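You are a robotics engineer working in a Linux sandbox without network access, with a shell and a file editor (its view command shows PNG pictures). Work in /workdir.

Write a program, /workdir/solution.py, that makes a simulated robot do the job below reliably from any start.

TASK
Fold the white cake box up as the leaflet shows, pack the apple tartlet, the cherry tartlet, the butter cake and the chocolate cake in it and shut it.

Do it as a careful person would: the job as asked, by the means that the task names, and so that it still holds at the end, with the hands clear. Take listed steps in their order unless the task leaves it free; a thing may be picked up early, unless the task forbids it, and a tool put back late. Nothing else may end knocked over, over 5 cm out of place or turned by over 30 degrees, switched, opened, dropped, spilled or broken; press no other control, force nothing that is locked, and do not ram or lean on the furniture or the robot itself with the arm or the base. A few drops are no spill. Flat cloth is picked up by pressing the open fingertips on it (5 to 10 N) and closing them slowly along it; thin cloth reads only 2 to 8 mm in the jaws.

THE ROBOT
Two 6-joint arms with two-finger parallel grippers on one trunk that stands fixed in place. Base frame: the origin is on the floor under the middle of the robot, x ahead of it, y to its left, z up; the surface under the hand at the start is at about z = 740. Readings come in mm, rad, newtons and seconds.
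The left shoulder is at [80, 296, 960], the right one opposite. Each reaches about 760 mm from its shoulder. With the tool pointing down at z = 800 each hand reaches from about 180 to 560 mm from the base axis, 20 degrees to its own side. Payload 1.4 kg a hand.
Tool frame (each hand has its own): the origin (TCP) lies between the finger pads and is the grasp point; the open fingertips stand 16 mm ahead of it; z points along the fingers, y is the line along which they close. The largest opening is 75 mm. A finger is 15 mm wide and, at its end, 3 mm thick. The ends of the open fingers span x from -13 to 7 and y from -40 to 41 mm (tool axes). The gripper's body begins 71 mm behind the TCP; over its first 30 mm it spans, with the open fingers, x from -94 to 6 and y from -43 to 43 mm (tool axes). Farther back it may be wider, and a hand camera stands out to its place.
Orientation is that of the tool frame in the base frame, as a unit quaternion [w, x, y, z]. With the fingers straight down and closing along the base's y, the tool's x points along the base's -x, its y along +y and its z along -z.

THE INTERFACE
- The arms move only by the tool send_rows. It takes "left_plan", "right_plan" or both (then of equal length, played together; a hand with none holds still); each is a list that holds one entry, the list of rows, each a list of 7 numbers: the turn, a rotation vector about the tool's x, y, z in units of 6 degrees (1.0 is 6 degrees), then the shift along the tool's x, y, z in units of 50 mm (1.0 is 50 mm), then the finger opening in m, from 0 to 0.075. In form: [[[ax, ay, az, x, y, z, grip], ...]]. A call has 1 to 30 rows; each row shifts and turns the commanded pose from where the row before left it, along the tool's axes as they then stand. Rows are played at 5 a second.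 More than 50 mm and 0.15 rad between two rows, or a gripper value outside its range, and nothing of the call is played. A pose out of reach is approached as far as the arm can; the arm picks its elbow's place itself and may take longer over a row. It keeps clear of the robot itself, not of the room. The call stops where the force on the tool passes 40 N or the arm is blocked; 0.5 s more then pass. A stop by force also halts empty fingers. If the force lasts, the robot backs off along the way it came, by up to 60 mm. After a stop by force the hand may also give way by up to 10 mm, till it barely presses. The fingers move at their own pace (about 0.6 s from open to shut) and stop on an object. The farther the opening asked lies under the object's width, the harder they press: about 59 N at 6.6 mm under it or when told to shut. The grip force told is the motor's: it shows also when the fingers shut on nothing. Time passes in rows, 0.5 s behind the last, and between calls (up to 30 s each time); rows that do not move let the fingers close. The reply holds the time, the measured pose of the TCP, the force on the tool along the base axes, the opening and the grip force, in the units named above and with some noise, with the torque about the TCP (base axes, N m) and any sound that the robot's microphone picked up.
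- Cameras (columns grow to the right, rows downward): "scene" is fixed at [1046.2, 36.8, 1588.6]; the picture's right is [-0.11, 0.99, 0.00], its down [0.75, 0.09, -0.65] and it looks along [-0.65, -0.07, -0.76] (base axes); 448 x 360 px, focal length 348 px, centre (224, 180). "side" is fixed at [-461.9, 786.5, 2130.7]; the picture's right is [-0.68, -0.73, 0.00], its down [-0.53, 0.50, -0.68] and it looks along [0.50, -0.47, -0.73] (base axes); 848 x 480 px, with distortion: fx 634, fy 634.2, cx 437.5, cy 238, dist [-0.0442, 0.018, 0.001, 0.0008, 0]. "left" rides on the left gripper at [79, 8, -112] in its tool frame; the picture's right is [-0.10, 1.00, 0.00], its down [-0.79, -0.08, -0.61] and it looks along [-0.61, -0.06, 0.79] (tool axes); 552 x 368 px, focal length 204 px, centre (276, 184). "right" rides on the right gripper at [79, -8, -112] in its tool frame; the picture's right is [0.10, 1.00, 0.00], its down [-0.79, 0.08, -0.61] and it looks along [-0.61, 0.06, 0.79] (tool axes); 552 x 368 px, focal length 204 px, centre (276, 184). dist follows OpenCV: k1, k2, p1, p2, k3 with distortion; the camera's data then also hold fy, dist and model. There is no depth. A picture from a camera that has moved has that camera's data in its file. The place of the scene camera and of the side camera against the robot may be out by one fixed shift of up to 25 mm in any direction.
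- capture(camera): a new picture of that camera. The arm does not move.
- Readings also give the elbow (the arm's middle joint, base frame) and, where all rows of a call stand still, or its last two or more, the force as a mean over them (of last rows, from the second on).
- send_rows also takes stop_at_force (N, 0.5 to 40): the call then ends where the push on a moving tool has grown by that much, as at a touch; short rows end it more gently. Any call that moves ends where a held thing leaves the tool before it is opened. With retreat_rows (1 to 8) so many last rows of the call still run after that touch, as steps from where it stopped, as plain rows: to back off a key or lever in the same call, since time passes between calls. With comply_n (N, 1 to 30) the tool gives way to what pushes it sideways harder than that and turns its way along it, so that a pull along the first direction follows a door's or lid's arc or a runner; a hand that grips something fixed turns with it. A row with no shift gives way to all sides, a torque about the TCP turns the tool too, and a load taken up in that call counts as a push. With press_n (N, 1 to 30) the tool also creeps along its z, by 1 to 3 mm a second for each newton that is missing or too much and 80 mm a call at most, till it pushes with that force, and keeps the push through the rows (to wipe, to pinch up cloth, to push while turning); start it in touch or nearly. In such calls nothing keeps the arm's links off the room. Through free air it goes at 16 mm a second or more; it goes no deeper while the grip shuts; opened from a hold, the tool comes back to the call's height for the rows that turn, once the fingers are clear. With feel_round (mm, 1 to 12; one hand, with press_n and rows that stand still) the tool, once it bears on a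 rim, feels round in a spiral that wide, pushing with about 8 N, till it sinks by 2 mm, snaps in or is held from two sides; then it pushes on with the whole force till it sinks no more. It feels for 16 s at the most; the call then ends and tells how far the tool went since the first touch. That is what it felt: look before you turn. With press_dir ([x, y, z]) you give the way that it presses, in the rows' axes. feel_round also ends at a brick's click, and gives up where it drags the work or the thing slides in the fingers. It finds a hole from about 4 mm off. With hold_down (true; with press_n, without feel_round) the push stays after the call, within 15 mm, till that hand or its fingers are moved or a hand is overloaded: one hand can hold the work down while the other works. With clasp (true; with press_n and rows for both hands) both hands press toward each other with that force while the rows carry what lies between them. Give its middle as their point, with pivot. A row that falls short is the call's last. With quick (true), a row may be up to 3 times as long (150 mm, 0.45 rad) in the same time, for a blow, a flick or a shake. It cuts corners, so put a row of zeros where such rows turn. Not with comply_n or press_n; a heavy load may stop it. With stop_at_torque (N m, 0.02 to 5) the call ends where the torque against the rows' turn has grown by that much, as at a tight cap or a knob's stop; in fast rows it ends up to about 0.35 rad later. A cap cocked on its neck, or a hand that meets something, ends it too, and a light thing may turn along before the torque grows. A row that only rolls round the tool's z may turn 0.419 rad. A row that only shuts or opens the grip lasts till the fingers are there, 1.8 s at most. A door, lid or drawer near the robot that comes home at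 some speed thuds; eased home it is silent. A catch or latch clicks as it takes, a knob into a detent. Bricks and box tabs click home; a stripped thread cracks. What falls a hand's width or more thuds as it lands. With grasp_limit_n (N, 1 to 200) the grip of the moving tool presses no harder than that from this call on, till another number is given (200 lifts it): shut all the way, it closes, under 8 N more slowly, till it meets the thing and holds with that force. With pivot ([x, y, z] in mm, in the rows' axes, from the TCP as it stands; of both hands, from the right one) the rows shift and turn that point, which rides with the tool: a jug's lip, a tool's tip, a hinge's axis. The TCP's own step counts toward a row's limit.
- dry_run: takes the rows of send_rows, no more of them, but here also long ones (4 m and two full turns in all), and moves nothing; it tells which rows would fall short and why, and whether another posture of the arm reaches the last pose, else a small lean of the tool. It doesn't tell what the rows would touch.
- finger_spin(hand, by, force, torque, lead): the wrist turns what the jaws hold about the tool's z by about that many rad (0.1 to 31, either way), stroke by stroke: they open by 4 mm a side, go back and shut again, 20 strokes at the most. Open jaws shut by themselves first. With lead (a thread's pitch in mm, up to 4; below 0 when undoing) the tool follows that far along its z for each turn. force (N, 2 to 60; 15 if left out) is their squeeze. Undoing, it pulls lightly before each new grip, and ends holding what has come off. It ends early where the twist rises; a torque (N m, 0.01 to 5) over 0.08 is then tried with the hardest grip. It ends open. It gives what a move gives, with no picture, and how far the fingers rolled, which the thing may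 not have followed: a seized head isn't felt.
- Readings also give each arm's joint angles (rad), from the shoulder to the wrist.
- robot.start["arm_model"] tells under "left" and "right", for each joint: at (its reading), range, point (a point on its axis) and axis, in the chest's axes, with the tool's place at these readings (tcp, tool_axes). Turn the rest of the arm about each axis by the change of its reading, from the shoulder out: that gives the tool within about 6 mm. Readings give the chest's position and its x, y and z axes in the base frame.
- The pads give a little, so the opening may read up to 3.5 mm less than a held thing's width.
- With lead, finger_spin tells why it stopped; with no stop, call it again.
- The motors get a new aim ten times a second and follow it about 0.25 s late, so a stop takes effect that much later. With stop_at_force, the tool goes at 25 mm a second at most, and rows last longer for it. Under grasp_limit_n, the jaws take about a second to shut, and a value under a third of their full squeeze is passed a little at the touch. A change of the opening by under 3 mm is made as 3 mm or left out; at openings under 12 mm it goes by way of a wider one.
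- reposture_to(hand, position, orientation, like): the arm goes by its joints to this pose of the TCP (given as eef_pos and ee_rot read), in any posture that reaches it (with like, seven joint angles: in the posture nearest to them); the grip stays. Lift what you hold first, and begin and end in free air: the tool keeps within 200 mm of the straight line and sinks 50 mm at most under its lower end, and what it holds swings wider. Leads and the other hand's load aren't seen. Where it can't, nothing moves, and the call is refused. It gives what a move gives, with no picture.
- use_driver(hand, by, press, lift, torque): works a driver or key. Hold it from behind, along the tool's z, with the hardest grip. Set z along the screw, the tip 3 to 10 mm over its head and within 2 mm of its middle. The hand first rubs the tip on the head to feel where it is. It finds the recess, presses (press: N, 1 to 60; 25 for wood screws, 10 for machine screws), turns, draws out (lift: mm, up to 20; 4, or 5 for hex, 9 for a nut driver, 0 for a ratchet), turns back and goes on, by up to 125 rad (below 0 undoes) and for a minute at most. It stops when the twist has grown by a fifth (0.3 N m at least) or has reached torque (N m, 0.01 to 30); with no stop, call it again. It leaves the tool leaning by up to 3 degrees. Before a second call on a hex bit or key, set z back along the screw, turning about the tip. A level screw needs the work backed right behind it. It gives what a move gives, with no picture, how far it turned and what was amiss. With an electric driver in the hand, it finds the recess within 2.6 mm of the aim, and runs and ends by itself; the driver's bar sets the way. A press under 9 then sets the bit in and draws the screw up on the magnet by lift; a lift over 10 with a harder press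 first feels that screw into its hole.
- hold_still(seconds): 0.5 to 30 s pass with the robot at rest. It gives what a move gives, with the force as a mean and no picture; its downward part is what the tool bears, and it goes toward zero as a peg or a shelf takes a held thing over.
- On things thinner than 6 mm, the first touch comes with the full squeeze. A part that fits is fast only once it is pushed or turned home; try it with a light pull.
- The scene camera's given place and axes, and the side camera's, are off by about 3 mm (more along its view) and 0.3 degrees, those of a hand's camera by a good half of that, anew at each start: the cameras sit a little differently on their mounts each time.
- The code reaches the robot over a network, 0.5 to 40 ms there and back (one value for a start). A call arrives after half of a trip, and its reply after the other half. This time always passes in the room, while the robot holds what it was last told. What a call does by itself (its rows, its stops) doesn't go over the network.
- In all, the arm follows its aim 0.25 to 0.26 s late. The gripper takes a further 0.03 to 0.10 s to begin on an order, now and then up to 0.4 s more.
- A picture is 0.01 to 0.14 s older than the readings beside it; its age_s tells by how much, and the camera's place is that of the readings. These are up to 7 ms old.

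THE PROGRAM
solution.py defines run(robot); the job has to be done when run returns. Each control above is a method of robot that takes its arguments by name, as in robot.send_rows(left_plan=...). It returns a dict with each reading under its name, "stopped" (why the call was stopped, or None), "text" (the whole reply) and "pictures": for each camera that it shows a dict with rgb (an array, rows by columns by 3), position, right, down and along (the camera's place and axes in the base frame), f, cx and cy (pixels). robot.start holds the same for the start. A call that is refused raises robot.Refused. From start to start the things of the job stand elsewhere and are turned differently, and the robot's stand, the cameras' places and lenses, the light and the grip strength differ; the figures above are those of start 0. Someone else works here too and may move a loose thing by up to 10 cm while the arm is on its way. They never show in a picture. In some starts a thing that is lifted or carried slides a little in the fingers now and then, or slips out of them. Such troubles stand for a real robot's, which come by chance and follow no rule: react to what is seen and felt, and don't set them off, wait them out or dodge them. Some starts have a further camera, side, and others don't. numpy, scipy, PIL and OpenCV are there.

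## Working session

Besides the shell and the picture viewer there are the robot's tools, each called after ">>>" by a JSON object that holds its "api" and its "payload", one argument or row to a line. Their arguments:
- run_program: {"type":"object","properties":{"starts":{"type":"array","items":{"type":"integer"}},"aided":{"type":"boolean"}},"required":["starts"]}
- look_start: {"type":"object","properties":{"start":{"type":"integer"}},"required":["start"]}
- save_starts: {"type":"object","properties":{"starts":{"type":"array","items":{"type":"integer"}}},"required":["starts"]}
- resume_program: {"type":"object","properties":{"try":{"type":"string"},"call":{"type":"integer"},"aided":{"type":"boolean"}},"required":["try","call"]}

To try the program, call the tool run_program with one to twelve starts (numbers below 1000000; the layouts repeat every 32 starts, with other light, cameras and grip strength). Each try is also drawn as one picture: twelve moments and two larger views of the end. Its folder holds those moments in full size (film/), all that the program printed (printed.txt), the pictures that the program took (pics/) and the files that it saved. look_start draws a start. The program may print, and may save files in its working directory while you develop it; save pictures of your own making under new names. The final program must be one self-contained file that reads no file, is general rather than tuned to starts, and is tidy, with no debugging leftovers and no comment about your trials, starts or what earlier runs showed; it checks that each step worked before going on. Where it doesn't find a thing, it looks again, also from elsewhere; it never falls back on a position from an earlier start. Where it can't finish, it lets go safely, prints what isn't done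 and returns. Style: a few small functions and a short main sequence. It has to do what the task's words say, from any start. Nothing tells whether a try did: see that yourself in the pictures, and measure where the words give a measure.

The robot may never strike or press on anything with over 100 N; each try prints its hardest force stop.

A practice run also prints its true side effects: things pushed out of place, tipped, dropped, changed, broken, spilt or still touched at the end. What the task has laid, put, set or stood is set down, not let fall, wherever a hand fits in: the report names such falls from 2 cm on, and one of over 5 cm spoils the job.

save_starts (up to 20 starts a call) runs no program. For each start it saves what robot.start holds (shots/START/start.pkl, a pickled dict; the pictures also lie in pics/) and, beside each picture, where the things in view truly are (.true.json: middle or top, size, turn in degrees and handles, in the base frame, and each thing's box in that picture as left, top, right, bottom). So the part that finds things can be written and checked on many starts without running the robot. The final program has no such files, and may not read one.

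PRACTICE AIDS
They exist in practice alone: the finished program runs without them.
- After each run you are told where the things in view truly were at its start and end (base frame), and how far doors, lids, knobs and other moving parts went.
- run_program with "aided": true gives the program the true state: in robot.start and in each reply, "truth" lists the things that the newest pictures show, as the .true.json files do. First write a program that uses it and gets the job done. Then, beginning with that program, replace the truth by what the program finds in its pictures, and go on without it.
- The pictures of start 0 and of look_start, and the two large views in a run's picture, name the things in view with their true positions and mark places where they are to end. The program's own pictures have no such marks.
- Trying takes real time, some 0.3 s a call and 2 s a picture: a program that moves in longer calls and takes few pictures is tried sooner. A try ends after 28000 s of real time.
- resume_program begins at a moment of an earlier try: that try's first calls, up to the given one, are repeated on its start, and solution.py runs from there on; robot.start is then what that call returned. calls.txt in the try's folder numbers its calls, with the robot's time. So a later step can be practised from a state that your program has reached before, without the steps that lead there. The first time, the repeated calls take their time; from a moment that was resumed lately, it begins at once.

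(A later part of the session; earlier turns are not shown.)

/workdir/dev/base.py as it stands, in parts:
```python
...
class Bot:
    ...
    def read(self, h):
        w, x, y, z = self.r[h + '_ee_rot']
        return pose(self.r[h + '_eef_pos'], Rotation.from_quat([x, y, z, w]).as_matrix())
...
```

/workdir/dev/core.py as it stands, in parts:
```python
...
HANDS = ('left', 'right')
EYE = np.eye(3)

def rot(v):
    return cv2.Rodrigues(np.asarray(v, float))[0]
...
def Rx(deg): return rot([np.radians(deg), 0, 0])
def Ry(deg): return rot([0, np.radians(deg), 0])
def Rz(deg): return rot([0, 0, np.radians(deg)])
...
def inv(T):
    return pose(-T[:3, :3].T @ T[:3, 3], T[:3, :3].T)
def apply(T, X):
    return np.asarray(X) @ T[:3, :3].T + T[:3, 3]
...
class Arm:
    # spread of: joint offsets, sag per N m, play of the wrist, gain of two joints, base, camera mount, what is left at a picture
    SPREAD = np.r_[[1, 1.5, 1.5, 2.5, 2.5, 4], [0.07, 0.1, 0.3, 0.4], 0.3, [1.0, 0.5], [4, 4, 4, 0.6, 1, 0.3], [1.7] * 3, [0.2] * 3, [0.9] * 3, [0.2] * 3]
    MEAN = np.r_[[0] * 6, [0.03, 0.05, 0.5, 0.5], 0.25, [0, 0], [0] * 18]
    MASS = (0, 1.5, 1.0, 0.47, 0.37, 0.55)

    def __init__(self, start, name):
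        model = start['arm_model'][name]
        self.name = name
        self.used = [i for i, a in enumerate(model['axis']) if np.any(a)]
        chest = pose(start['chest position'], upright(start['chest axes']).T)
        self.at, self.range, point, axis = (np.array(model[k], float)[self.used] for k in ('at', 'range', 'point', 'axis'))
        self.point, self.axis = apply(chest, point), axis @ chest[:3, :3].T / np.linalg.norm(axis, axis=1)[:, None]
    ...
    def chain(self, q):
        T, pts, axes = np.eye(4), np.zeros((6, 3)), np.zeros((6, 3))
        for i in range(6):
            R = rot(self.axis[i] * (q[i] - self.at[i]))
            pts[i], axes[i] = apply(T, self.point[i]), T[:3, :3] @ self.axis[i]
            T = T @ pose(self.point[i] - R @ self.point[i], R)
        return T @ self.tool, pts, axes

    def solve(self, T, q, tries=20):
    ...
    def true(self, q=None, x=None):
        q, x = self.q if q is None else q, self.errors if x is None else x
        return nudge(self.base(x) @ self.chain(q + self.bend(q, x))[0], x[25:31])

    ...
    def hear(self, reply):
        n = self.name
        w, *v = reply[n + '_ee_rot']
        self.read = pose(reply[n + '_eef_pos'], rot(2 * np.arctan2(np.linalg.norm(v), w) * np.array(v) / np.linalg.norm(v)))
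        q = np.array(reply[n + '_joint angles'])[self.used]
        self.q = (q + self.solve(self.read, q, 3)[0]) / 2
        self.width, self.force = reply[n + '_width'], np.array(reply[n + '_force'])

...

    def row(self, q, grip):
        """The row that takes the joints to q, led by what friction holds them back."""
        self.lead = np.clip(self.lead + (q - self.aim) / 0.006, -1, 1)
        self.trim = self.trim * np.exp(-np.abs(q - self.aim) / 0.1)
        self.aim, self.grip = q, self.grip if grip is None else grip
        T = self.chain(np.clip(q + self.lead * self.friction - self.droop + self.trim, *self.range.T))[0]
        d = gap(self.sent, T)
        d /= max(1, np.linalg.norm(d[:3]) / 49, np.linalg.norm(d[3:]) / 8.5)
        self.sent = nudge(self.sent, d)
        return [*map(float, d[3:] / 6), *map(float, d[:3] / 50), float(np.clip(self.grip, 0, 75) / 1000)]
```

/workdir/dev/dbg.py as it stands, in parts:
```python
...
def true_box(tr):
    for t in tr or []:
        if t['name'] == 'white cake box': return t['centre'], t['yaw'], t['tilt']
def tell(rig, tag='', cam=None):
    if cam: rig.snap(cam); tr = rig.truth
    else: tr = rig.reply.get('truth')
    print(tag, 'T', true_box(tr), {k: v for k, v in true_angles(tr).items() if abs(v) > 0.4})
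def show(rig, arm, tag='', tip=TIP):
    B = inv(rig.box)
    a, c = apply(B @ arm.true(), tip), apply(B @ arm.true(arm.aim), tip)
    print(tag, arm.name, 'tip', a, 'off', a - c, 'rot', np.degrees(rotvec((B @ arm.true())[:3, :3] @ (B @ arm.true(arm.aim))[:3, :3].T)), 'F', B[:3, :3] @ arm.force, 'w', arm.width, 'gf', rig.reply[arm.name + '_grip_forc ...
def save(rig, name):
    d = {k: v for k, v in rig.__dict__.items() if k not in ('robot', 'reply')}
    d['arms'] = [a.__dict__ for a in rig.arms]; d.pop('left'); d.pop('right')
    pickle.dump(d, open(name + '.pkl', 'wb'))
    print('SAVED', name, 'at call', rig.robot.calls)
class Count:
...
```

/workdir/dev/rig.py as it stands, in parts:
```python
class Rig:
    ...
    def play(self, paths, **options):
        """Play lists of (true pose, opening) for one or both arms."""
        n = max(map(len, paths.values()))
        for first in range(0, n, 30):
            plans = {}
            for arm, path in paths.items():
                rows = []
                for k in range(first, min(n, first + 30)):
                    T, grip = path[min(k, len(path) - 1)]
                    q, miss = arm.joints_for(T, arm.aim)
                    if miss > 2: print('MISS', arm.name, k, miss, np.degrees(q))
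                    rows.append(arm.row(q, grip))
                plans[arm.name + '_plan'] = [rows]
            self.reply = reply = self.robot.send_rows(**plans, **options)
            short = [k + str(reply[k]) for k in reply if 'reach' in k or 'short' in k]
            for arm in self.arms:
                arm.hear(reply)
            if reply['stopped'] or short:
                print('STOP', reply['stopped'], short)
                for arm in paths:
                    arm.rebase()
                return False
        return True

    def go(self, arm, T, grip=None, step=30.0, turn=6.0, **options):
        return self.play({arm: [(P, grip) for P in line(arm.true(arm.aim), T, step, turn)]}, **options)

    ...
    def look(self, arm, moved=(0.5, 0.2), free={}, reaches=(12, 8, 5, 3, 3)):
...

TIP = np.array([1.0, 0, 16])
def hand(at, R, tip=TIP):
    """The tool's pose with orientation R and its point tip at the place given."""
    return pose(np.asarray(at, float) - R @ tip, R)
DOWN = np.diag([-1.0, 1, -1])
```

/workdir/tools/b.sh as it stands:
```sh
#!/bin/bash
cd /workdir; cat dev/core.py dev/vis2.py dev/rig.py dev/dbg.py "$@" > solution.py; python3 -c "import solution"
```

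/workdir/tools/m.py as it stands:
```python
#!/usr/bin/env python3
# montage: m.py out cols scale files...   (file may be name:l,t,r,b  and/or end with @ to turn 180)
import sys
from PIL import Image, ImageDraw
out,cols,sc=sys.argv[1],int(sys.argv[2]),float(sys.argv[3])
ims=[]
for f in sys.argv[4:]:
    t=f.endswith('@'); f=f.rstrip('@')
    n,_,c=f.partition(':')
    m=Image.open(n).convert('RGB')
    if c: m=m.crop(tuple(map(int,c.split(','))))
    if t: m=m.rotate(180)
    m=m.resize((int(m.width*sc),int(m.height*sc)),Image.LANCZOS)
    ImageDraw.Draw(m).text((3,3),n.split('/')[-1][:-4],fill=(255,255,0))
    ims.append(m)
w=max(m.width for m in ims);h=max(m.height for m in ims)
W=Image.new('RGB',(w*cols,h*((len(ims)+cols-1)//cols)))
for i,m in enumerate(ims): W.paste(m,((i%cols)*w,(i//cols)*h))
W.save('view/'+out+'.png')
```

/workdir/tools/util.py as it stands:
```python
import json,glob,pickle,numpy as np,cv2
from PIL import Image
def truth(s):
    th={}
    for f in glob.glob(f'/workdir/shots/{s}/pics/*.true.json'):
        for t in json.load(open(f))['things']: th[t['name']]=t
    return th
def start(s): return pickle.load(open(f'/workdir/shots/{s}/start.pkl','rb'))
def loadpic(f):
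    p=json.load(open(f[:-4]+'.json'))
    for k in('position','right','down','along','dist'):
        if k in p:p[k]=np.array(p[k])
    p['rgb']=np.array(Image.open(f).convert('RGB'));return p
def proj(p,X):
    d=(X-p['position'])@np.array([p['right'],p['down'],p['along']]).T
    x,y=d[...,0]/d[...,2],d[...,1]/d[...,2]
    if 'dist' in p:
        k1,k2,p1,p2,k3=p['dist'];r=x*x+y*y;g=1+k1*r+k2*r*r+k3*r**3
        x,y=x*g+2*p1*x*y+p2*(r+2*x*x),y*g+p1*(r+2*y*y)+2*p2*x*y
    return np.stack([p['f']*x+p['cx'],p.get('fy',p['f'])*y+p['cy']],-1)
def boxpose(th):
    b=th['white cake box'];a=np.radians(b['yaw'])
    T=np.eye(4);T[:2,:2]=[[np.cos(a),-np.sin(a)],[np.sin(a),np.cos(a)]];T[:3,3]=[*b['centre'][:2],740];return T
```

>>> {"api": "run_program", "payload": {
  "starts": [20],
  "aided": true
}}

```text
start 20: the program ran to its end; ended at 40 s after 45 calls; force stops 0; side effects: none; picture: runs/006_start20/film.png
truly, at the start (base frame, mm): white cake box middle [403.0, 38.0, 741.0], turned -104.0 degrees; apple tartlet middle [360.0, 291.0, 757.0], turned 1.0 degrees; white cake box inside top [405.0, 38.0, 743.0], turned -104.0 degrees; cherry tartlet middle [359.0, 377.0, 757.0], turned 41.0 degrees; butter cake middle [294.0, -331.0, 757.0], turned -6.0 degrees; chocolate cake middle [380.0, -324.0, 757.0], turned 34.0 degrees; white cake box right side middle [377.0, -69.0, 741.0], turned to 0.0 degrees (shut 90.0, open 0.0); white cake box right front ear middle [280.0, -44.0, 741.0], turned to -0.0 degrees (shut 90.0, open 0.0); white cake box left front ear middle [333.0, 169.0, 741.0], turned to -0.0 degrees (shut 90.0, open 0.0); white cake box right back ear middle [471.0, -92.0, 741.0], turned to 0.0 degrees (shut 90.0, open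 0.0); white cake box front wall middle [308.0, 62.0, 741.0], turned to -0.0 degrees (shut 90.0, open 0.0); white cake box wall top middle [282.0, 68.0, 741.0], turned to -0.0 degrees (shut 90.0, open 0.0); white cake box inner wall middle [257.0, 75.0, 741.0], turned to 0.0 degrees (shut 90.0, open 0.0); white cake box left side middle [430.0, 145.0, 741.0], turned to 0.0 degrees (shut 90.0, open 0.0); white cake box back wall middle [498.0, 15.0, 741.0], turned to -0.0 degrees (shut 90.0, open 0.0); tartlet board middle [359.0, 334.0, 744.0], turned 1.0 degrees
truly, at the end (base frame, mm): white cake box middle [403.0, 37.0, 742.0], turned -104.0 degrees; apple tartlet middle [360.0, 291.0, 757.0], turned 1.0 degrees; white cake box inside top [404.0, 37.0, 743.0], turned -104.0 degrees; cherry tartlet middle [359.0, 377.0, 757.0], turned 41.0 degrees; butter cake middle [294.0, -331.0, 757.0], turned -6.0 degrees; chocolate cake middle [380.0, -324.0, 757.0], turned 34.0 degrees; white cake box right side middle [376.0, -70.0, 742.0], turned to 0.0 degrees (shut 90.0, open 0.0); white cake box front wall middle [308.0, 60.0, 742.0], turned to 0.0 degrees (shut 90.0, open 0.0); white cake box right front ear middle [279.0, -46.0, 742.0], turned to 0.0 degrees (shut 90.0, open 0.0); white cake box back wall middle [497.0, 14.0, 742.0], turned to -0.0 degrees (shut 90.0, open 0.0); white cake box right back ear middle [471.0, -93.0, 742.0], turned to 0.0 degrees (shut 90.0, open 0.0); white cake box wall top middle [281.0, 67.0, 742.0], turned to -0.0 degrees (shut 90.0, open 0.0); white cake box inner wall middle [256.0, 73.0, 742.0], turned to -0.0 degrees (shut 90.0, open 0.0); white cake box left side middle [429.0, 144.0, 742.0], turned to 0.0 degrees (shut 90.0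, open 0.0); white cake box left front ear middle [332.0, 168.0, 742.0], turned to 0.0 degrees (shut 90.0, open 0.0); white cake box left back ear middle [523.0, 121.0, 742.0], turned to 0.0 degrees (shut 90.0, open 0.0)
truly, parts that move: white cake box right side turns from 90 (shut) to 0 (open) degrees: 0 at the start, 0 to 0 on the way, 0 at the end; white cake box right front ear turns from 90 (shut) to 0 (open) degrees: -0 at the start, -0 to -0 on the way, 0 at the end; white cake box left front ear turns from 90 (shut) to 0 (open) degrees: -0 at the start, -0 to -0 on the way, 0 at the end; white cake box right back ear turns from 90 (shut) to 0 (open) degrees: 0 at the start, 0 to 0 on the way, 0 at the end; white cake box front wall turns from 90 (shut) to 0 (open) degrees: -0 at the start, -0 to -0 on the way, 0 at the end; white cake box wall top turns from 90 (shut) to 0 (open) degrees: -0 at the start, -0 to -0 on the way, -0 at the end; white cake box inner wall turns from 90 (shut) to 0 (open) degrees: 0 at the start, 0 to 0 on the way, -0 at the end; white cake box left side turns from 90 (shut) to 0 (open) degrees: 0 at the start, 0 to 0 on the way, 0 at the end
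 5.3] w 0.0 gf 34.0 []
-6 right tip [39.7 -2.3  2.4] off [-0.3 -2.4  8.4] rot [-0.1  0.1 -0.1] F [0.8 1.5 5.7] w 0.0 gf 34.0 []
-10 right tip [39.7 -2.5  2.1] off [-0.3 -2.6 12.1] rot [-0.1  0.1 -0.1] F [ 0.8 -0.   8.1] w 0.0 gf 34.6 []
-15 right tip [39.6 -2.6  2. ] off [-0.3 -2.7 17. ] rot [-0.1  0.1 -0.1] F [2.4 0.5 9.1] w 0.0 gf 34.2 []
-20 right tip [39.5 -2.6  1.6] off [-0.5 -2.7 21.6] rot [-0.1  0.1 -0.1] F [ 4.3 -1.9  9.9] w 0.0 gf 34.6 []
-30 right tip [39.4 -2.4  1.3] off [-0.6 -2.5 31.3] rot [-0.3 -0.  -0.1] F [ 4.3 -1.2 14.1] w 0.0 gf 34.4 []
  look right 151 164 277 dx [-0.9  1.9 -1.6  0.  -0.  -0. ] box [ 406.5   40.9 -103.6]
45 right tip [40.5 -2.1  3.7] off [-4.5 -2.2 23.7] rot [0.  0.6 0.2] F [0.4 1.6 6.8] w 0.0 gf 34.2 []
 T ([403.0, 38.0, 741.0], -104.0, 0) {}
50 right tip [42.  -0.7  3.8] off [-8.  -0.7 23.8] rot [0.1 1.6 0.2] F [-1.   1.4  8. ] w 0.0 gf 34.5 []
 T ([403.0, 38.0, 741.0], -104.0, 0) {}
55 right tip [42.3 -0.2  3.9] off [-12.7  -0.2  23.9] rot [0.2 2.4 0.2] F [-1.5  2.1  8.1] w 0.0 gf 34.3 []
 T ([403.0, 38.0, 741.0], -104.0, 0) {}
60 right tip [42.6  0.1  4.1] off [-17.4   0.1  24.1] rot [0.4 3.5 0.2] F [-1.5  0.3  8.1] w 0.0 gf 34.5 []
 T ([403.0, 38.0, 741.0], -104.0, 0) {}
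70 right tip [43.8  0.2  3.8] off [-26.2   0.2  23.8] rot [0.7 5.4 0.2] F [-4.3  0.6  6.3] w 0.0 gf 35.1 []
 T ([403.0, 38.0, 741.0], -104.0, 0) {}
 T ([403.0, 38.0, 741.0], -104.0, 0) {}
 right tip [59.8 -6.7 37.3] off [-0.2 -6.7 -2.7] rot [-1.   0.1  0.2] F [-0.1 -0.  -0.7] w 0.0 gf 35.1 []
  look right 158 160 288 dx [ 3.2  0.6  0.7  0.1 -0.2  0. ] box [ 405.2   38.3 -103.4]
[ 0.1 -0.2  0.1 -1.4  0.8  0.5  0.   0.1  0.5  0.5  0.2 -1.  -0.2 -0.5 -0.4 -0.4  0.1 -0.2  0.   1.2 -0.2  0.2  0.1 -0.  -0.1 -0.   0.   0.2  0.1  0.1  0. ] t: 39.9
left_eef_pos: [280.0, 300.7, 937.4]
left_ee_rot: [0.004, 0.001, 1.0, 0.003]
left_force: [1.3, 0.2, 0.5]
left_torque: [-0.02, 0.05, 0.01]
left_width: 75.0
left_grip_force: 0.1
left_joint angles: [0.0, -0.023, 0.0, 2.018, 1.14, 1.576, 0.0]
left_elbow: [73.9, 300.2, 1224.0]
right_eef_pos: [383.5, -15.0, 793.0]
right_ee_rot: [-0.019, 0.112, 0.994, 0.002]
right_force: [0.0, 0.1, -0.7]
right_torque: [0.05, 0.0, 0.0]
right_width: 0.0
right_grip_force: 35.1
right_joint angles: [0.634, 0.911, 0.0, 1.265, 0.99, 1.541, 0.857]
right_elbow: [244.0, -164.9, 1122.1]
right joints allow a turn about the tool's z of: [1.047, -2.967]
chest position: [-0.1, -0.0, 959.9]
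chest axes: [[1.0, 0.0, 0.0], [0.0, 1.0, 0.0], [0.0, 0.0, 1.0]]
```

```bash
cd /workdir; head -23 runs/006_start20/printed.txt
```

```text
go right tip [ 60.1 -40.4 130.4] off [ 0.1 -0.4  0.4] rot [-0.   0.  -0.1] F [ 1.3 -0.8 -0.1] w 75.0 gf 0.1 []
settled right tip [ 60.1 -40.4 130.4] off [ 0.1 -0.4  0.4] rot [-0.   0.  -0.1] F [ 1.3 -0.8 -0.1] w 75.0 gf 0.1 []
  look right 214 217 323 dx [-0.1 -1.3  1.3 -1.6 -0.   1.4] box [ 405.6   40.9 -103.5]
go right tip [39.4 19.2 90.6] off [-0.6 -0.9  0.6] rot [-0.  -0.1  0. ] F [ 3.3 -1.5  1.3] w 75.0 gf 0.0 []
settled right tip [41.4 19.4 90.1] off [ 1.5 -0.6  0.1] rot [-0.1 -0.3 -0. ] F [ 0.4 -1.3  0.7] w 75.0 gf 0.1 []
  look right 232 235 313 dx [ 3.7 -0.  -0.1  0.3 -0.2 -0.5] box [ 408.    42.1 -104.9]
go right tip [62.8  0.3 57.1] off [ 2.8  0.2 -2.9] rot [-0.4 -0.7 -0. ] F [-2.8  1.5 -0.4] w 75.0 gf 0.1 []
settled right tip [58.   1.5 61.9] off [-1.9  1.5  1.9] rot [ 0.3  0.4 -0.1] F [ 1.8 -0.2  0.4] w 75.0 gf 0.0 []
  look right 201 203 272 dx [-1.  -1.4 -0.7  0.1 -0.2  0.2] box [ 407.4   41.7 -105.1]
MISS right 13 13.640794261874127 [ 40.8  60.6  45.6  89.6 100.2  35.3]
go right tip [ 86.1 -11.2  93.6] off [-5.3  2.9 -2.2] rot [1.  1.4 0.1] F [ 0.5 -1.6  0.1] w 75.0 gf 0.0 []
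MISS right 0 13.640794261876957 [ 40.8  60.6  45.6  89.6 100.2  35.3]
MISS right 0 13.640794261877291 [ 40.8  60.6  45.6  89.6 100.2  35.3]
MISS right 0 13.640794261873237 [ 40.8  60.6  45.6  89.6 100.2  35.3]
settled right tip [ 89.5 -12.4  88.7] off [-1.8  1.7 -7. ] rot [ 0.5  0.5 -0.1] F [ 0.8 -0.3  0. ] w 75.0 gf 0.0 []
  look right 132 134 301 dx [-0.3 -0.  -2.1  0.6  0.5 -0.1] box [ 407.5   40.3 -103.9]
go right tip [62.3 -2.  27.7] off [ 2.3 -2.1 -2.3] rot [-0.2 -0.5  0.2] F [-2.2  0.7 -0.7] w 75.0 gf 0.0 []
settled right tip [60.   0.3 31.9] off [0.  0.2 1.9] rot [ 0.1 -0.  -0.2] F [-1.3  0.6 -0.4] w 75.0 gf 0.1 []
  look right 103 104 283 dx [-0.4  0.3 -0.1  0.1 -0.   0. ] box [ 407.6   40.5 -103.9]
 right tip [39.4 -0.2 11.5] off [-0.6 -0.3 -0.5] rot [ 0.   0.  -0.2] F [ 0.2 -1.3 -0.5] w 0.0 gf 34.9 []
  look right 163 172 280 dx [-0.7  1.6  0.2 -0.  -0.1 -0. ] box [ 406.9   40.7 -103.6]
9 right tip [38.  -0.6  9.3] off [-2.  -0.6  0.3] rot [ 0.1  0.3 -0.1] F [1.6 0.7 0.4] w 0.0 gf 34.3 []
6 right tip [38.9 -1.6  5.6] off [-1.1 -1.6 -0.4] rot [ 0.1  0.3 -0.1] F [-0.9 -0.  -0.2] w 0.0 gf 34.5 []
```

```bash
cd /workdir; cat >> dev/dbg.py <<'E'
def load(robot, f):
    d = pickle.load(open('/workdir/runs/' + f, 'rb'))
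    rig = Rig.__new__(Rig)
    rig.__dict__.update(d)
    rig.robot = Count(robot, d['calls'])
    rig.arms = []
    for a in d['arms']:
        arm = Arm.__new__(Arm); arm.__dict__.update(a); rig.arms.append(arm)
    rig.left, rig.right = rig.arms
    rig.reply = robot.start
    return rig
E
sed -i "s/    pickle.dump(d, open(name/    d['calls'] = rig.robot.calls\n    pickle.dump(d, open(name/" dev/dbg.py
cat > dev/e4.py <<'E'
def run(robot):
    rig = Rig(Count(robot))
    c, yaw, _ = true_box(robot.start['truth'])
    rig.place = np.array([c[0], c[1], yaw])
    L, R = rig.arms
    B0 = Rz(90) @ DOWN
    for p, Rm in (([-60, -40, 130], Rz(0) @ B0), ([-40, 20, 90], Rz(-60) @ Ry(-10) @ B0), ([-60, 0, 60], Rz(-100) @ B0), ([-100, -30, 40], B0)):
        T = rig.box @ hand(p, Rm)
        rig.go(L, T); rig.look(L, reaches=(24, 16, 10, 6, 4, 3))
    rig.go(L, rig.box @ hand([-130, -110, 130], Rz(-60) @ Rx(0) @ B0))
    for p, Rm in (([60, -40, 130], Rz(0) @ B0), ([60, 20, 90], Rz(60) @ Ry(10) @ B0), ([80, 0, 60], Rz(100) @ B0), ([110, 0, 25], B0)):
        T = rig.box @ hand(p, Rm)
        rig.go(R, T); rig.look(R, reaches=(24, 16, 10, 6, 4, 3))
    save(rig, 'cal')
    def at(x, z, roll, w):
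        return rig.box @ hand([x, 0, z], Ry(-roll) @ B0, [1, w / 2, 16]), w
    f1 = lambda: np.array([1, R.width / 2, 16])
    def both(tag):
        show(rig, R, tag, f1()); print('      f2', apply(inv(rig.box) @ R.true(), f1() * [1, -1, 1]))
    rig.go(R, *at(74, 10, -2.5, 75), step=4); both('above')
    rig.go(R, *at(74, -14, -2.5, 75), step=4); both('down')
    rig.play({R: [at(74, -14, -2.5, w) for w in (70, 65, 60, 55, 55, 55)]}, grasp_limit_n=5); both('closed'); tell(rig, cam='right')
    for roll, w in ((3, 54), (8, 50), (14, 42), (20, 30), (25, 18), (30, 6), (35, 0)):
        rig.go(R, *at(74, -14, roll, w), turn=2, step=4); both((roll, w)); tell(rig, cam='right')
    rig.go(R, *at(74, -5, 0, 40), turn=3, step=6); both('open'); tell(rig, cam='right')
    rig.go(R, *at(74, 70, 0, 50), step=10); tell(rig, cam='scene')
    rig.robot.hold_still(seconds=10); tell(rig, cam='left')
E
tools/b.sh dev/e4.py
```

```text
(no output)
```

>>> {"api": "run_program", "payload": {
  "starts": [20],
  "aided": true
}}

```text
start 20: the program ran to its end; ended at 54 s after 41 calls; force stops 0; side effects: none; picture: runs/007_start20/film.png
truly, at the start (base frame, mm): white cake box middle [403.0, 38.0, 741.0], turned -104.0 degrees; apple tartlet middle [360.0, 291.0, 757.0], turned 1.0 degrees; white cake box inside top [405.0, 38.0, 743.0], turned -104.0 degrees; cherry tartlet middle [359.0, 377.0, 757.0], turned 41.0 degrees; butter cake middle [294.0, -331.0, 757.0], turned -6.0 degrees; chocolate cake middle [380.0, -324.0, 757.0], turned 34.0 degrees; white cake box right side middle [377.0, -69.0, 741.0], turned to 0.0 degrees (shut 90.0, open 0.0); white cake box right front ear middle [280.0, -44.0, 741.0], turned to -0.0 degrees (shut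 90.0, open 0.0); white cake box left front ear middle [333.0, 169.0, 741.0], turned to -0.0 degrees (shut 90.0, open 0.0); white cake box right back ear middle [471.0, -92.0, 741.0], turned to 0.0 degrees (shut 90.0, open 0.0); white cake box front wall middle [308.0, 62.0, 741.0], turned to -0.0 degrees (shut 90.0, open 0.0); white cake box wall top middle [282.0, 68.0, 741.0], turned to -0.0 degrees (shut 90.0, open 0.0); white cake box inner wall middle [257.0, 75.0, 741.0], turned to 0.0 degrees (shut 90.0, open 0.0); white cake box left side middle [430.0, 145.0, 741.0], turned to 0.0 degrees (shut 90.0, open 0.0); white cake box back wall middle [498.0, 15.0, 741.0], turned to -0.0 degrees (shut 90.0, open 0.0); tartlet board middle [359.0, 334.0, 744.0], turned 1.0 degrees
truly, at the end (base frame, mm): white cake box middle [412.0, 45.0, 742.0], turned -103.0 degrees; apple tartlet middle [360.0, 291.0, 757.0], turned 1.0 degrees; white cake box inside top [414.0, 45.0, 743.0], turned -103.0 degrees; cherry tartlet middle [359.0, 377.0, 757.0], turned 41.0 degrees; butter cake middle [294.0, -331.0, 757.0], turned -6.0 degrees; chocolate cake middle [380.0, -324.0, 757.0], turned 34.0 degrees; white cake box right side middle [388.0, -62.0, 742.0], turned to -0.0 degrees (shut 90.0, open 0.0); white cake box right front ear middle [290.0, -40.0, 742.0], turned to 0.0 degrees (shut 90.0, open 0.0); white cake box right back ear middle [482.0, -83.0, 742.0], turned to 0.0 degrees (shut 90.0, open 0.0); white cake box left front ear middle [339.0, 175.0, 742.0], turned to 0.0 degrees (shut 90.0, open 0.0); white cake box front wall middle [317.0, 67.0, 742.0], turned to 0.0 degrees (shut 90.0, open 0.0); white cake box back wall middle [507.0, 24.0, 742.0], turned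 to -0.0 degrees (shut 90.0, open 0.0); white cake box wall top middle [290.0, 73.0, 742.0], turned to 0.0 degrees (shut 90.0, open 0.0); white cake box left side middle [436.0, 153.0, 742.0], turned to 0.0 degrees (shut 90.0, open 0.0); white cake box inner wall middle [265.0, 79.0, 742.0], turned to 0.0 degrees (shut 90.0, open 0.0); tartlet board middle [359.0, 334.0, 744.0], turned 1.0 degrees
truly, parts that move: white cake box right side turns from 90 (shut) to 0 (open) degrees: 0 at the start, 0 to 7.3 on the way, -0 at the end; white cake box right front ear turns from 90 (shut) to 0 (open) degrees: -0 at the start, -0 to -0 on the way, 0 at the end; white cake box left front ear turns from 90 (shut) to 0 (open) degrees: -0 at the start, -0 to -0 on the way, 0 at the end; white cake box right back ear turns from 90 (shut) to 0 (open) degrees: 0 at the start, 0 to 0 on the way, 0 at the end; white cake box front wall turns from 90 (shut) to 0 (open) degrees: -0 at the start, -0 to -0 on the way, 0 at the end; white cake box wall top turns from 90 (shut) to 0 (open) degrees: -0 at the start, -0 to -0 on the way, 0 at the end; white cake box inner wall turns from 90 (shut) to 0 (open) degrees: 0 at the start, 0 to 0 on the way, 0 at the end; white cake box left side turns from 90 (shut) to 0 (open) degrees: 0 at the start, 0 to 0 on the way, 0 at the end
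      f2 [134.6  -2.3  -1.1]
 T ([403.0, 37.0, 741.0], -104.0, 0) {}
(3, 54) right tip [76.9 -1.4  1.3] off [ 4.7 -1.4 15.4] rot [-1.  -0.1 -0. ] F [ 4.4 -1.3  7.8] w 57.6 gf 5.2 []
      f2 [134.4  -1.3   4.4]
 T ([403.0, 37.0, 741.0], -104.0, 0) {'sideR': 7.3}
(8, 50) right tip [75.7 -0.3  1.1] off [ 5.2 -0.5 15.6] rot [-0.8 -0.6 -0.1] F [ 3.2 -0.7  7.1] w 56.3 gf 0.1 []
      f2 [131.4  -0.2   9.5]
 T ([403.0, 37.0, 741.0], -104.0, 0) {}
(14, 42) right tip [78.7  1.1  1.5] off [ 4.   1.  15.3] rot [-0.2 -0.3  0.2] F [ 3.2 -1.3  4.8] w 40.3 gf 0.0 []
      f2 [117.8   1.2  11.4]
 T ([403.0, 35.0, 741.0], -104.0, 0) {}
(20, 30) right tip [81.   1.3  1.4] off [ 7.3  1.3 15.5] rot [-0.3 -1.1  0.1] F [ 3.7 -2.1  4.1] w 30.6 gf 0.0 []
      f2 [109.5   1.4  12.4]
 T ([402.0, 33.0, 741.0], -103.0, 0) {}
MISS right 2 12.288862354418324 [ 39.8  82.8  27.3  89.8 103.8  55.6]
(25, 18) right tip [66.3 12.9 -2. ] off [-0.6  7.4 15.7] rot [1.1 0.8 1. ] F [ 5.7 -4.2  6.9] w 16.9 gf 0.0 []
      f2 [81.9 12.9  4.5]
 T ([407.0, 39.0, 741.0], -103.0, 0) {}
MISS right 0 51.62489638885412 [ 40.2  79.7  33.5  88.2 104.4  56.2]
MISS right 1 79.06415111592045 [ 40.5  83.5  25.5  89.8 105.   56.8]
MISS right 2 84.13199788925354 [ 40.8  83.8  25.4  87.8 105.5  57.4]
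MISS right 3 89.37046890036922 [ 41.2  84.   25.4  86.  106.   58. ]
(30, 6) right tip [58.1 18.5 -2.3] off [ 5.2  3.4 23.4] rot [ 0.1 -1.   1.2] F [ 5.9 -2.7  9.6] w 4.8 gf 0.2 []
      f2 [62.6 18.4 -0.5]
 T ([413.0, 44.0, 741.0], -103.0, 0) {}
MISS right 0 12.963744264336865 [ 41.3  96.3   1.3  89.3 106.3  58.3]
MISS right 1 55.01428879459056 [ 41.4  83.7  26.1  88.  106.6  58.6]
MISS right 2 62.04207008913119 [ 41.6  83.9  26.1  85.6 106.9  58.8]
MISS right 3 69.11640028605905 [ 41.7  84.   26.1  84.4 107.1  59.1]
MISS right 4 76.21570130003349 [ 41.8  84.1  26.1  83.7 107.4  59.4]
MISS right 5 83.35375839868964 [ 41.9  84.2  26.1  83.3 107.6  59.7]
MISS right 6 90.53041836139771 [ 42.1  84.3  26.1  83.  107.9  60. ]
MISS right 7 97.74224133091741 [ 42.2  84.4  26.1  82.7 108.1  60.3]
(35, 0) right tip [61.3 16.8 -1.1] off [16.2 -2.7 33.5] rot [-1.3 -3.5  1.5] F [-2.3  1.1 12.2] w 0.0 gf 20.9 []
      f2 [61.3 16.8 -1.1]
 T ([414.0, 44.0, 741.0], -103.0, 0) {}
open right tip [66.7  9.   3.5] off [-7.2  9.1  8.5] rot [2.1 1.4 0. ] F [-1.8  2.4  1.2] w 40.0 gf 0.1 []
      f2 [106.7   9.1   2.5]
 T ([413.0, 46.0, 741.0], -103.0, 0) {}
 T ([412.0, 45.0, 742.0], -103.0, 0) {}
 T ([412.0, 45.0, 742.0], -103.0, 0) {}
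```

```bash
cd /workdir; sed -n 9,18p runs/007_start20/printed.txt; F=($(ls runs/007_start20/pics/*right.png)); tools/m.py a 3 2.2 ${F[5]}:150,80,400,260 ${F[6]}:150,80,400,260 ${F[7]}:150,80,400,260; ls runs/007_start20/pics/*right.png | tr '\n' ' '
```

```text
SAVED cal at call 17
above right tip [74.   0.  12.7] off [0.1 0.1 2.7] rot [0.2 0.  0.2] F [-0.5  1.2  0.1] w 75.0 gf 0.0 []
      f2 [149.    0.3   9.4]
down right tip [74.9 -1.7  1.3] off [ 0.9 -1.7 15.3] rot [-0.4  0.2  0.2] F [ 0.8 -1.8  9.5] w 74.8 gf 0.0 []
      f2 [149.6  -1.4  -2.2]
closed right tip [76.3 -2.4  1.3] off [ 4.1 -2.3 15.2] rot [-1.5 -0.1  0.1] F [ 4.2 -0.5  8.3] w 58.3 gf 8.2 []
      f2 [134.6  -2.3  -1.1]
 T ([403.0, 37.0, 741.0], -104.0, 0) {}
(3, 54) right tip [76.9 -1.4  1.3] off [ 4.7 -1.4 15.4] rot [-1.  -0.1 -0. ] F [ 4.4 -1.3  7.8] w 57.6 gf 5.2 []
      f2 [134.4  -1.3   4.4]
runs/007_start20/pics/000_right.png runs/007_start20/pics/013_right.png runs/007_start20/pics/015_right.png runs/007_start20/pics/018_right.png runs/007_start20/pics/020_right.png runs/007_start20/pics/025_right.png runs/007_start20/pics/027_right.png runs/007_start20/pics/030_right.png runs/007_start20/pics/032_right.png runs/007_start20/pics/034_right.png runs/007_start20/pics/036_right.png runs/007_start20/pics/039_right.png runs/007_start20/pics/041_right.png runs/007_start20/pics/043_right.png 
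```

View /workdir/view/a.png

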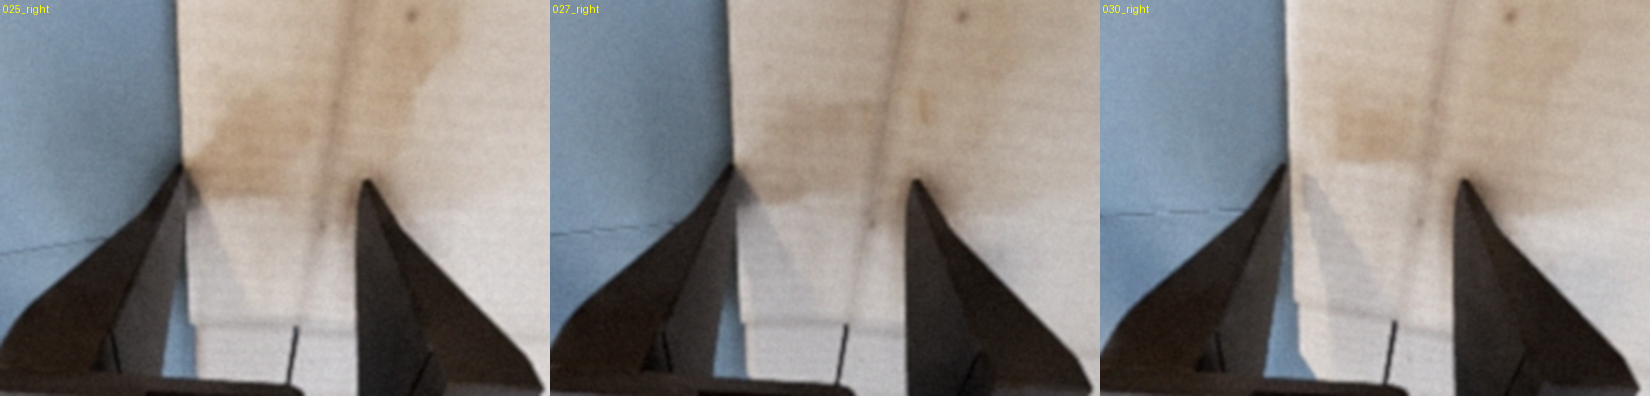

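```bash
cd /workdir; cat > tools/an6.py <<'E'
import sys,time;sys.path.insert(0,'/workdir/tools')
from util import *
for f in('core',):exec(open(f'/workdir/dev/{f}.py').read())
np.set_printoptions(precision=2,suppress=True)
for s,h,n in((8,'left',120),(20,'left',29),(20,'right',8)):
    log=[l for l in pickle.load(open(f'/workdir/runs/005_start{s}/log.pkl','rb')) if l['h']==h][:n]
    a=Arm(start(s),h);Tq=[];D=[]
    for l in log:
        r=l['r'];a.hear(r);T,pts,ax=a.chain(a.q);J=np.c_[np.cross(ax,T[:3,3]-pts),ax].T
        Tq.append(J.T@np.r_[r[h+'_force'],np.array(r[h+'_torque'])*1000]/1000);D.append(a.q-a.solve(l['cmd'],a.q)[0])
    Tq=np.array(Tq);D=np.array(D)
    print([np.polyfit(D[:,j],Tq[:,j],1).round(2).tolist()+[np.corrcoef(D[:,j],Tq[:,j])[0,1].round(2)] for j in range(6)])
E
python3 tools/an6.py | sed 's/np.float64//g'
```

```text
[[8.58, 0.02, (0.15)], [-10.06, 0.11, (-0.44)], [37.97, 0.29, (0.73)], [-31.54, 0.1, (-0.56)], [1.46, -0.01, (0.14)], [4.09, -0.01, (0.39)]]
[[8.07, 0.02, (0.15)], [-7.75, 0.01, (-0.43)], [27.27, -0.01, (0.58)], [-31.48, 0.03, (-0.55)], [-1.12, 0.01, (-0.1)], [5.6, 0.01, (0.53)]]
[[29.19, -0.02, (0.55)], [-33.14, 0.43, (-0.89)], [15.03, 0.32, (0.12)], [-34.73, 0.39, (-0.23)], [47.64, 0.29, (0.69)], [3.28, 0.0, (0.19)]]
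```

```bash
cd /workdir; cat > dev/e5.py <<'E'
def run(robot):
    rig = load(robot, '007_start20/cal.pkl')
    L, R = rig.arms
    B0 = Rz(90) @ DOWN
    log = []
    def rec(arm):
        T, pts, ax = arm.chain(arm.q); J = np.c_[np.cross(ax, T[:3, 3] - pts), ax].T
        log.append(np.r_[J.T @ np.r_[arm.force, np.array(rig.reply[arm.name + '_torque']) * 1000] / 1000, arm.q - arm.solve(arm.sent, arm.q)[0]])
    rig.go(R, rig.box @ hand([170, -50, 10], B0), grip=0)
    for p in ([0, 0, -5], [0, 0, -20], [0, 0, -40], [15, 0, -40], [30, 0, -40], [0, 0, -40], [-15, 0, -40], [-30, 0, -40], [0, 0, -40], [0, 15, -40], [0, 30, -40], [0, 0, -40], [0, -15, -40], [0, -30, -40], [0, 0, -40], [0, 0, 20]):
        rig.go(R, rig.box @ hand(np.add(p, [170, -50, 0]), B0), step=6); show(rig, R); rec(R)
    log = np.array(log)
    print([np.polyfit(log[:, 6 + j], log[:, j], 1).round(2).tolist() + [float(np.corrcoef(log[:, 6 + j], log[:, j])[0, 1].round(2))] for j in range(6)])
    print(np.degrees(log[:, 6:]).T)
E
tools/b.sh dev/e5.py
```

```text
(no output)
```

>>> {"api": "resume_program", "payload": {
  "try": "007_start20",
  "call": 17,
  "aided": true
}}

```text
start 20: the program ran to its end; ended at 47 s after 17 calls; force stops 0; side effects: none; picture: runs/008_start20/film.png
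truly, at the start (base frame, mm): white cake box middle [403.0, 38.0, 741.0], turned -104.0 degrees; apple tartlet middle [360.0, 291.0, 757.0], turned 1.0 degrees; white cake box inside top [405.0, 38.0, 743.0], turned -104.0 degrees; cherry tartlet middle [359.0, 377.0, 757.0], turned 41.0 degrees; butter cake middle [294.0, -331.0, 757.0], turned -6.0 degrees; chocolate cake middle [380.0, -324.0, 757.0], turned 34.0 degrees; white cake box right side middle [377.0, -69.0, 741.0], turned to 0.0 degrees (shut 90.0, open 0.0); white cake box right front ear middle [280.0, -44.0, 741.0], turned to -0.0 degrees (shut 90.0, open 0.0); white cake box left front ear middle [333.0, 169.0, 741.0], turned to -0.0 degrees (shut 90.0, open 0.0); white cake box right back ear middle [471.0, -92.0, 741.0], turned to 0.0 degrees (shut 90.0, open 0.0); white cake box front wall middle [308.0, 62.0, 741.0], turned to -0.0 degrees (shut 90.0, open 0.0); white cake box wall top middle [282.0, 68.0, 741.0], turned to -0.0 degrees (shut 90.0, open 0.0); white cake box inner wall middle [257.0, 75.0, 741.0], turned to 0.0 degrees (shut 90.0, open 0.0); white cake box left side middle [430.0, 145.0, 741.0], turned to 0.0 degrees (shut 90.0, open 0.0); white cake box back wall middle [498.0, 15.0, 741.0], turned to -0.0 degrees (shut 90.0, open 0.0); tartlet board middle [359.0, 334.0, 744.0], turned 1.0 degrees
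truly, at the end (base frame, mm): white cake box middle [403.0, 38.0, 741.0], turned -104.0 degrees; apple tartlet middle [360.0, 291.0, 757.0], turned 1.0 degrees; white cake box inside top [405.0, 38.0, 743.0], turned -104.0 degrees; cherry tartlet middle [359.0, 377.0, 757.0], turned 41.0 degrees; butter cake middle [294.0, -331.0, 757.0], turned -6.0 degrees; chocolate cake middle [380.0, -324.0, 757.0], turned 34.0 degrees; white cake box right side middle [377.0, -69.0, 741.0], turned to 0.0 degrees (shut 90.0, open 0.0); white cake box right front ear middle [280.0, -44.0, 741.0], turned to -0.0 degrees (shut 90.0, open 0.0); white cake box left front ear middle [333.0, 169.0, 741.0], turned to -0.0 degrees (shut 90.0, open 0.0); white cake box right back ear middle [471.0, -92.0, 741.0], turned to 0.0 degrees (shut 90.0, open 0.0); white cake box left side middle [430.0, 145.0, 741.0], turned to 0.0 degrees (shut 90.0, open 0.0); white cake box front wall middle [308.0, 62.0, 741.0], turned to -0.0 degrees (shut 90.0, open 0.0); white cake box wall top middle [282.0, 68.0, 741.0], turned to -0.0 degrees (shut 90.0, open 0.0); white cake box inner wall middle [257.0, 75.0, 741.0], turned to 0.0 degrees (shut 90.0, open 0.0); tartlet board middle [359.0, 334.0, 744.0], turned 1.0 degrees; cake board middle [337.0, -328.0, 744.0], turned -86.0 degrees
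truly, parts that move: white cake box right side turns from 90 (shut) to 0 (open) degrees: 0 at the start, 0 to 0 on the way, 0 at the end; white cake box right front ear turns from 90 (shut) to 0 (open) degrees: -0 at the start, -0 to -0 on the way, -0 at the end; white cake box left front ear turns from 90 (shut) to 0 (open) degrees: -0 at the start, -0 to -0 on the way, -0 at the end; white cake box right back ear turns from 90 (shut) to 0 (open) degrees: 0 at the start, 0 to 0 on the way, 0 at the end; white cake box front wall turns from 90 (shut) to 0 (open) degrees: -0 at the start, -0 to -0 on the way, -0 at the end; white cake box wall top turns from 90 (shut) to 0 (open) degrees: -0 at the start, -0 to -0 on the way, -0 at the end; white cake box inner wall turns from 90 (shut) to 0 (open) degrees: 0 at the start, 0 to 0 on the way, 0 at the end; white cake box left side turns from 90 (shut) to 0 (open) degrees: 0 at the start, 0 to 0 on the way, 0 at the end
 right tip [172.2 -53.1  -1.6] off [ 2.2 -3.   3.4] rot [-0.1 -0.2  0.2] F [-0.1 -0.8  4.7] w 0.0 gf 38.5 []
 right tip [172.3 -53.1  -2.5] off [ 2.3 -3.1 17.5] rot [-0.5  0.1  0.2] F [ 2.2 -1.2 15.3] w 0.0 gf 38.8 []
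 right tip [171.5 -53.4  -3.2] off [ 1.5 -3.4 36.8] rot [-1.5  0.2  0.3] F [ 4.5 -0.3 29.5] w 0.0 gf 38.8 []
 right tip [172.8 -52.3  -2.5] off [-12.1  -2.2  37.5] rot [-1.6  2.9  0.4] F [ 1.1 -1.1 24.6] w 0.0 gf 38.7 []
 right tip [173.6 -52.7  -2.6] off [-26.4  -2.6  37.4] rot [-1.9  6.   0.4] F [-1.9 -2.4 22.9] w 0.0 gf 39.2 []
 right tip [170.6 -54.2  -2.8] off [ 0.7 -4.2 37.2] rot [-2.5  0.3 -0.5] F [ 4.8 -0.1 27.8] w 0.0 gf 38.5 []
 right tip [169.6 -54.4  -2.9] off [14.6 -4.3 37.1] rot [-2.6 -2.8 -0.3] F [ 5.3  0.1 26.8] w 0.0 gf 38.4 []
 right tip [168.1 -53.8  -2.9] off [28.1 -3.7 37.1] rot [-2.2 -5.8  0.2] F [ 7.6  1.2 25.8] w 0.0 gf 38.4 []
 right tip [171.4 -52.5  -2.8] off [ 1.5 -2.4 37.2] rot [-1.2 -0.5  0.8] F [ 2.5  0.1 25. ] w 0.0 gf 38.6 []
 right tip [172.2 -51.8  -2.7] off [  2.2 -16.8  37.3] rot [-4.9 -0.1  0.8] F [ 1.  -3.3 24.2] w 0.0 gf 38.5 []
 right tip [171.6 -50.5  -2.4] off [  1.7 -30.4  37.6] rot [-7.8  0.2  0.8] F [ 1.4 -4.9 21.6] w 0.0 gf 38.9 []
 right tip [170.7 -54.   -2.5] off [ 0.8 -4.  37.5] rot [-2.7  0.8 -0. ] F [ 3.   1.  23.5] w 0.0 gf 38.6 []
 right tip [170.4 -54.9  -2.7] off [ 0.4 10.1 37.3] rot [ 0.4  0.5 -0.1] F [ 3.8  2.7 25.3] w 0.0 gf 38.4 []
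 right tip [170.3 -56.1  -2.4] off [ 0.3 23.9 37.6] rot [ 3.4  0.2 -0.1] F [ 5.5  4.4 28.5] w 0.0 gf 38.1 []
 right tip [170.9 -53.5  -2.9] off [ 0.9 -3.5 37.1] rot [-2.1 -0.4  0.6] F [ 2.8 -1.3 25.5] w 0.0 gf 38.5 []
 right tip [171.6 -48.6  19.8] off [ 1.6  1.5 -0.2] rot [-0.1 -0.2  0.4] F [0.6 0.4 0. ] w 0.0 gf 38.4 []
[[57.07, -0.1, 0.95], [68.61, -0.73, 0.96], [67.23, -0.38, 0.95], [10.94, 0.02, 0.93], [12.49, -0.01, 0.95], [7.52, -0.02, 0.85]]
[[ 0.3  0.1 -0.2  0.3  0.8 -0.9 -1.3 -1.6  0.1  0.2  0.7 -1.1 -1.5 -2.  -0.1 -0.1]
 [-1.3 -3.6 -6.2 -4.7 -4.6 -5.8 -5.5 -5.4 -4.6 -5.3 -4.8 -4.4 -4.9 -5.4 -5.6  1.2]
 [-0.1 -0.5 -1.6 -2.3 -2.5 -1.2 -1.3 -1.  -2.2 -1.1 -0.7 -2.1 -2.5 -2.8 -1.7 -0.1]
 [ 0.8  3.4  7.9  6.7  5.   8.1 10.1 11.8  8.5  9.6 11.   8.6  7.3  6.1  8.5 -0. ]
 [-0.3 -0.7 -1.5 -3.6 -6.2 -2.3 -0.3  2.1 -0.9 -3.6 -5.7 -2.8 -0.4  2.  -1.5 -0.3]
 [ 0.4  0.1 -0.3  0.2  0.8 -0.6 -1.3 -1.9 -0.4 -0.4 -0.2 -1.3 -1.6 -2.2 -0.4 -0.4]]
```

```bash
cd /workdir
python3 - <<'E'
s=open('/workdir/dev/core.py').read()
s=s.replace('''    def row(self, q, grip):
        """The row that takes the joints to q, led by what friction holds them back."""''','''    def row(self, q, grip, push=None):
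        """The row that takes the joints to q, led by what friction holds them back and by what makes the tips push with that force."""
        give = 0
        if push is not None:
            T, pts, axes = self.chain(q)
            give = np.cross(axes, apply(T, TIP) - pts) @ push / 1000 / self.STIFFNESS''')
s=s.replace("- self.droop + self.trim,","- self.droop + self.trim + give,")
s=s.replace("    MASS = (","    STIFFNESS = np.array([80, 80, 80, 10, 10, 10])\n    MASS = (")
s=s.replace("EYE = np.eye(3)\n","EYE = np.eye(3)\nTIP = np.array([1.0, 0, 16])\n")
open('/workdir/dev/core.py','w').write(s)
s=open('/workdir/dev/rig.py').read()
s=s.replace("TIP = np.array([1.0, 0, 16])\n","")
s=s.replace("T, grip = path[min(k, len(path) - 1)]","T, *rest = path[min(k, len(path) - 1)]").replace("arm.row(q, grip)","arm.row(q, *rest)")
s=s.replace('''    def go(self, arm, T, grip=None, step=30.0, turn=6.0, **options):
        return self.play({arm: [(P, grip) for P''','''    def go(self, arm, T, grip=None, push=None, step=30.0, turn=6.0, **options):
        return self.play({arm: [(P, grip, push) for P''')
open('/workdir/dev/rig.py','w').write(s)
E
cat > dev/e6.py <<'E'
def run(robot):
    rig = load(robot, '007_start20/cal.pkl')
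    L, R = rig.arms
    B0 = Rz(90) @ DOWN
    B = rig.box; W = B[:3, :3]
    w = 40
    f2 = np.array([1, -w / 2, 16])
    def at(x, z, roll, F=(0, 0)):
        return B @ hand([x, 0, z], Ry(roll) @ B0, f2), w, W @ [F[0], 0, F[1]]
    rig.go(R, *at(150, 40, 35))
    H = lambda z: B @ hand([-40, 0, z], Ry(-25) @ B0)
    rig.go(L, H(60), 0); rig.go(L, H(3), step=10); rig.play({L: [(H(3), 0, np.array([0, 0, -f])) for f in (3, 6, 10)]}); show(rig, L)
    rig.go(R, *at(143, 8, 35), step=10); show(rig, R, 'over', f2); rig.look(R)
    B = rig.box
    rig.play({R: [at(143, 4, 35), at(143, 1, 35), at(143, 1, 35, (0, -1.5))]}); show(rig, R, 'down', f2)
    rig.play({R: [at(140, 1, 35, (-1, -1.5)), at(137, 1, 35, (-2, -1.5)), at(134, 1, 35, (-3, -1.5)), at(134, 1, 35, (-4, -1))]}); show(rig, R, 'edge', f2); tell(rig, cam='right')
    for th in (5, 10, 20, 30, 45, 60):
        a = np.radians(th)
        r = 47.5 - min(10, th / 4)
        rig.play({R: [at(86.5 + r * np.cos(a), 1 + r * np.sin(a), 35, (-3 * np.cos(a) - np.sin(a), 1 * np.cos(a) - 1 * np.sin(a)))] * 2}); show(rig, R, th, f2); tell(rig, cam='right')
    rig.go(R, *at(165, 40, 35), step=10); tell(rig, 'released', cam='right')
    rig.robot.hold_still(seconds=10); tell(rig, cam='scene')
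E
tools/b.sh dev/e6.py
```

```text
(no output)
```

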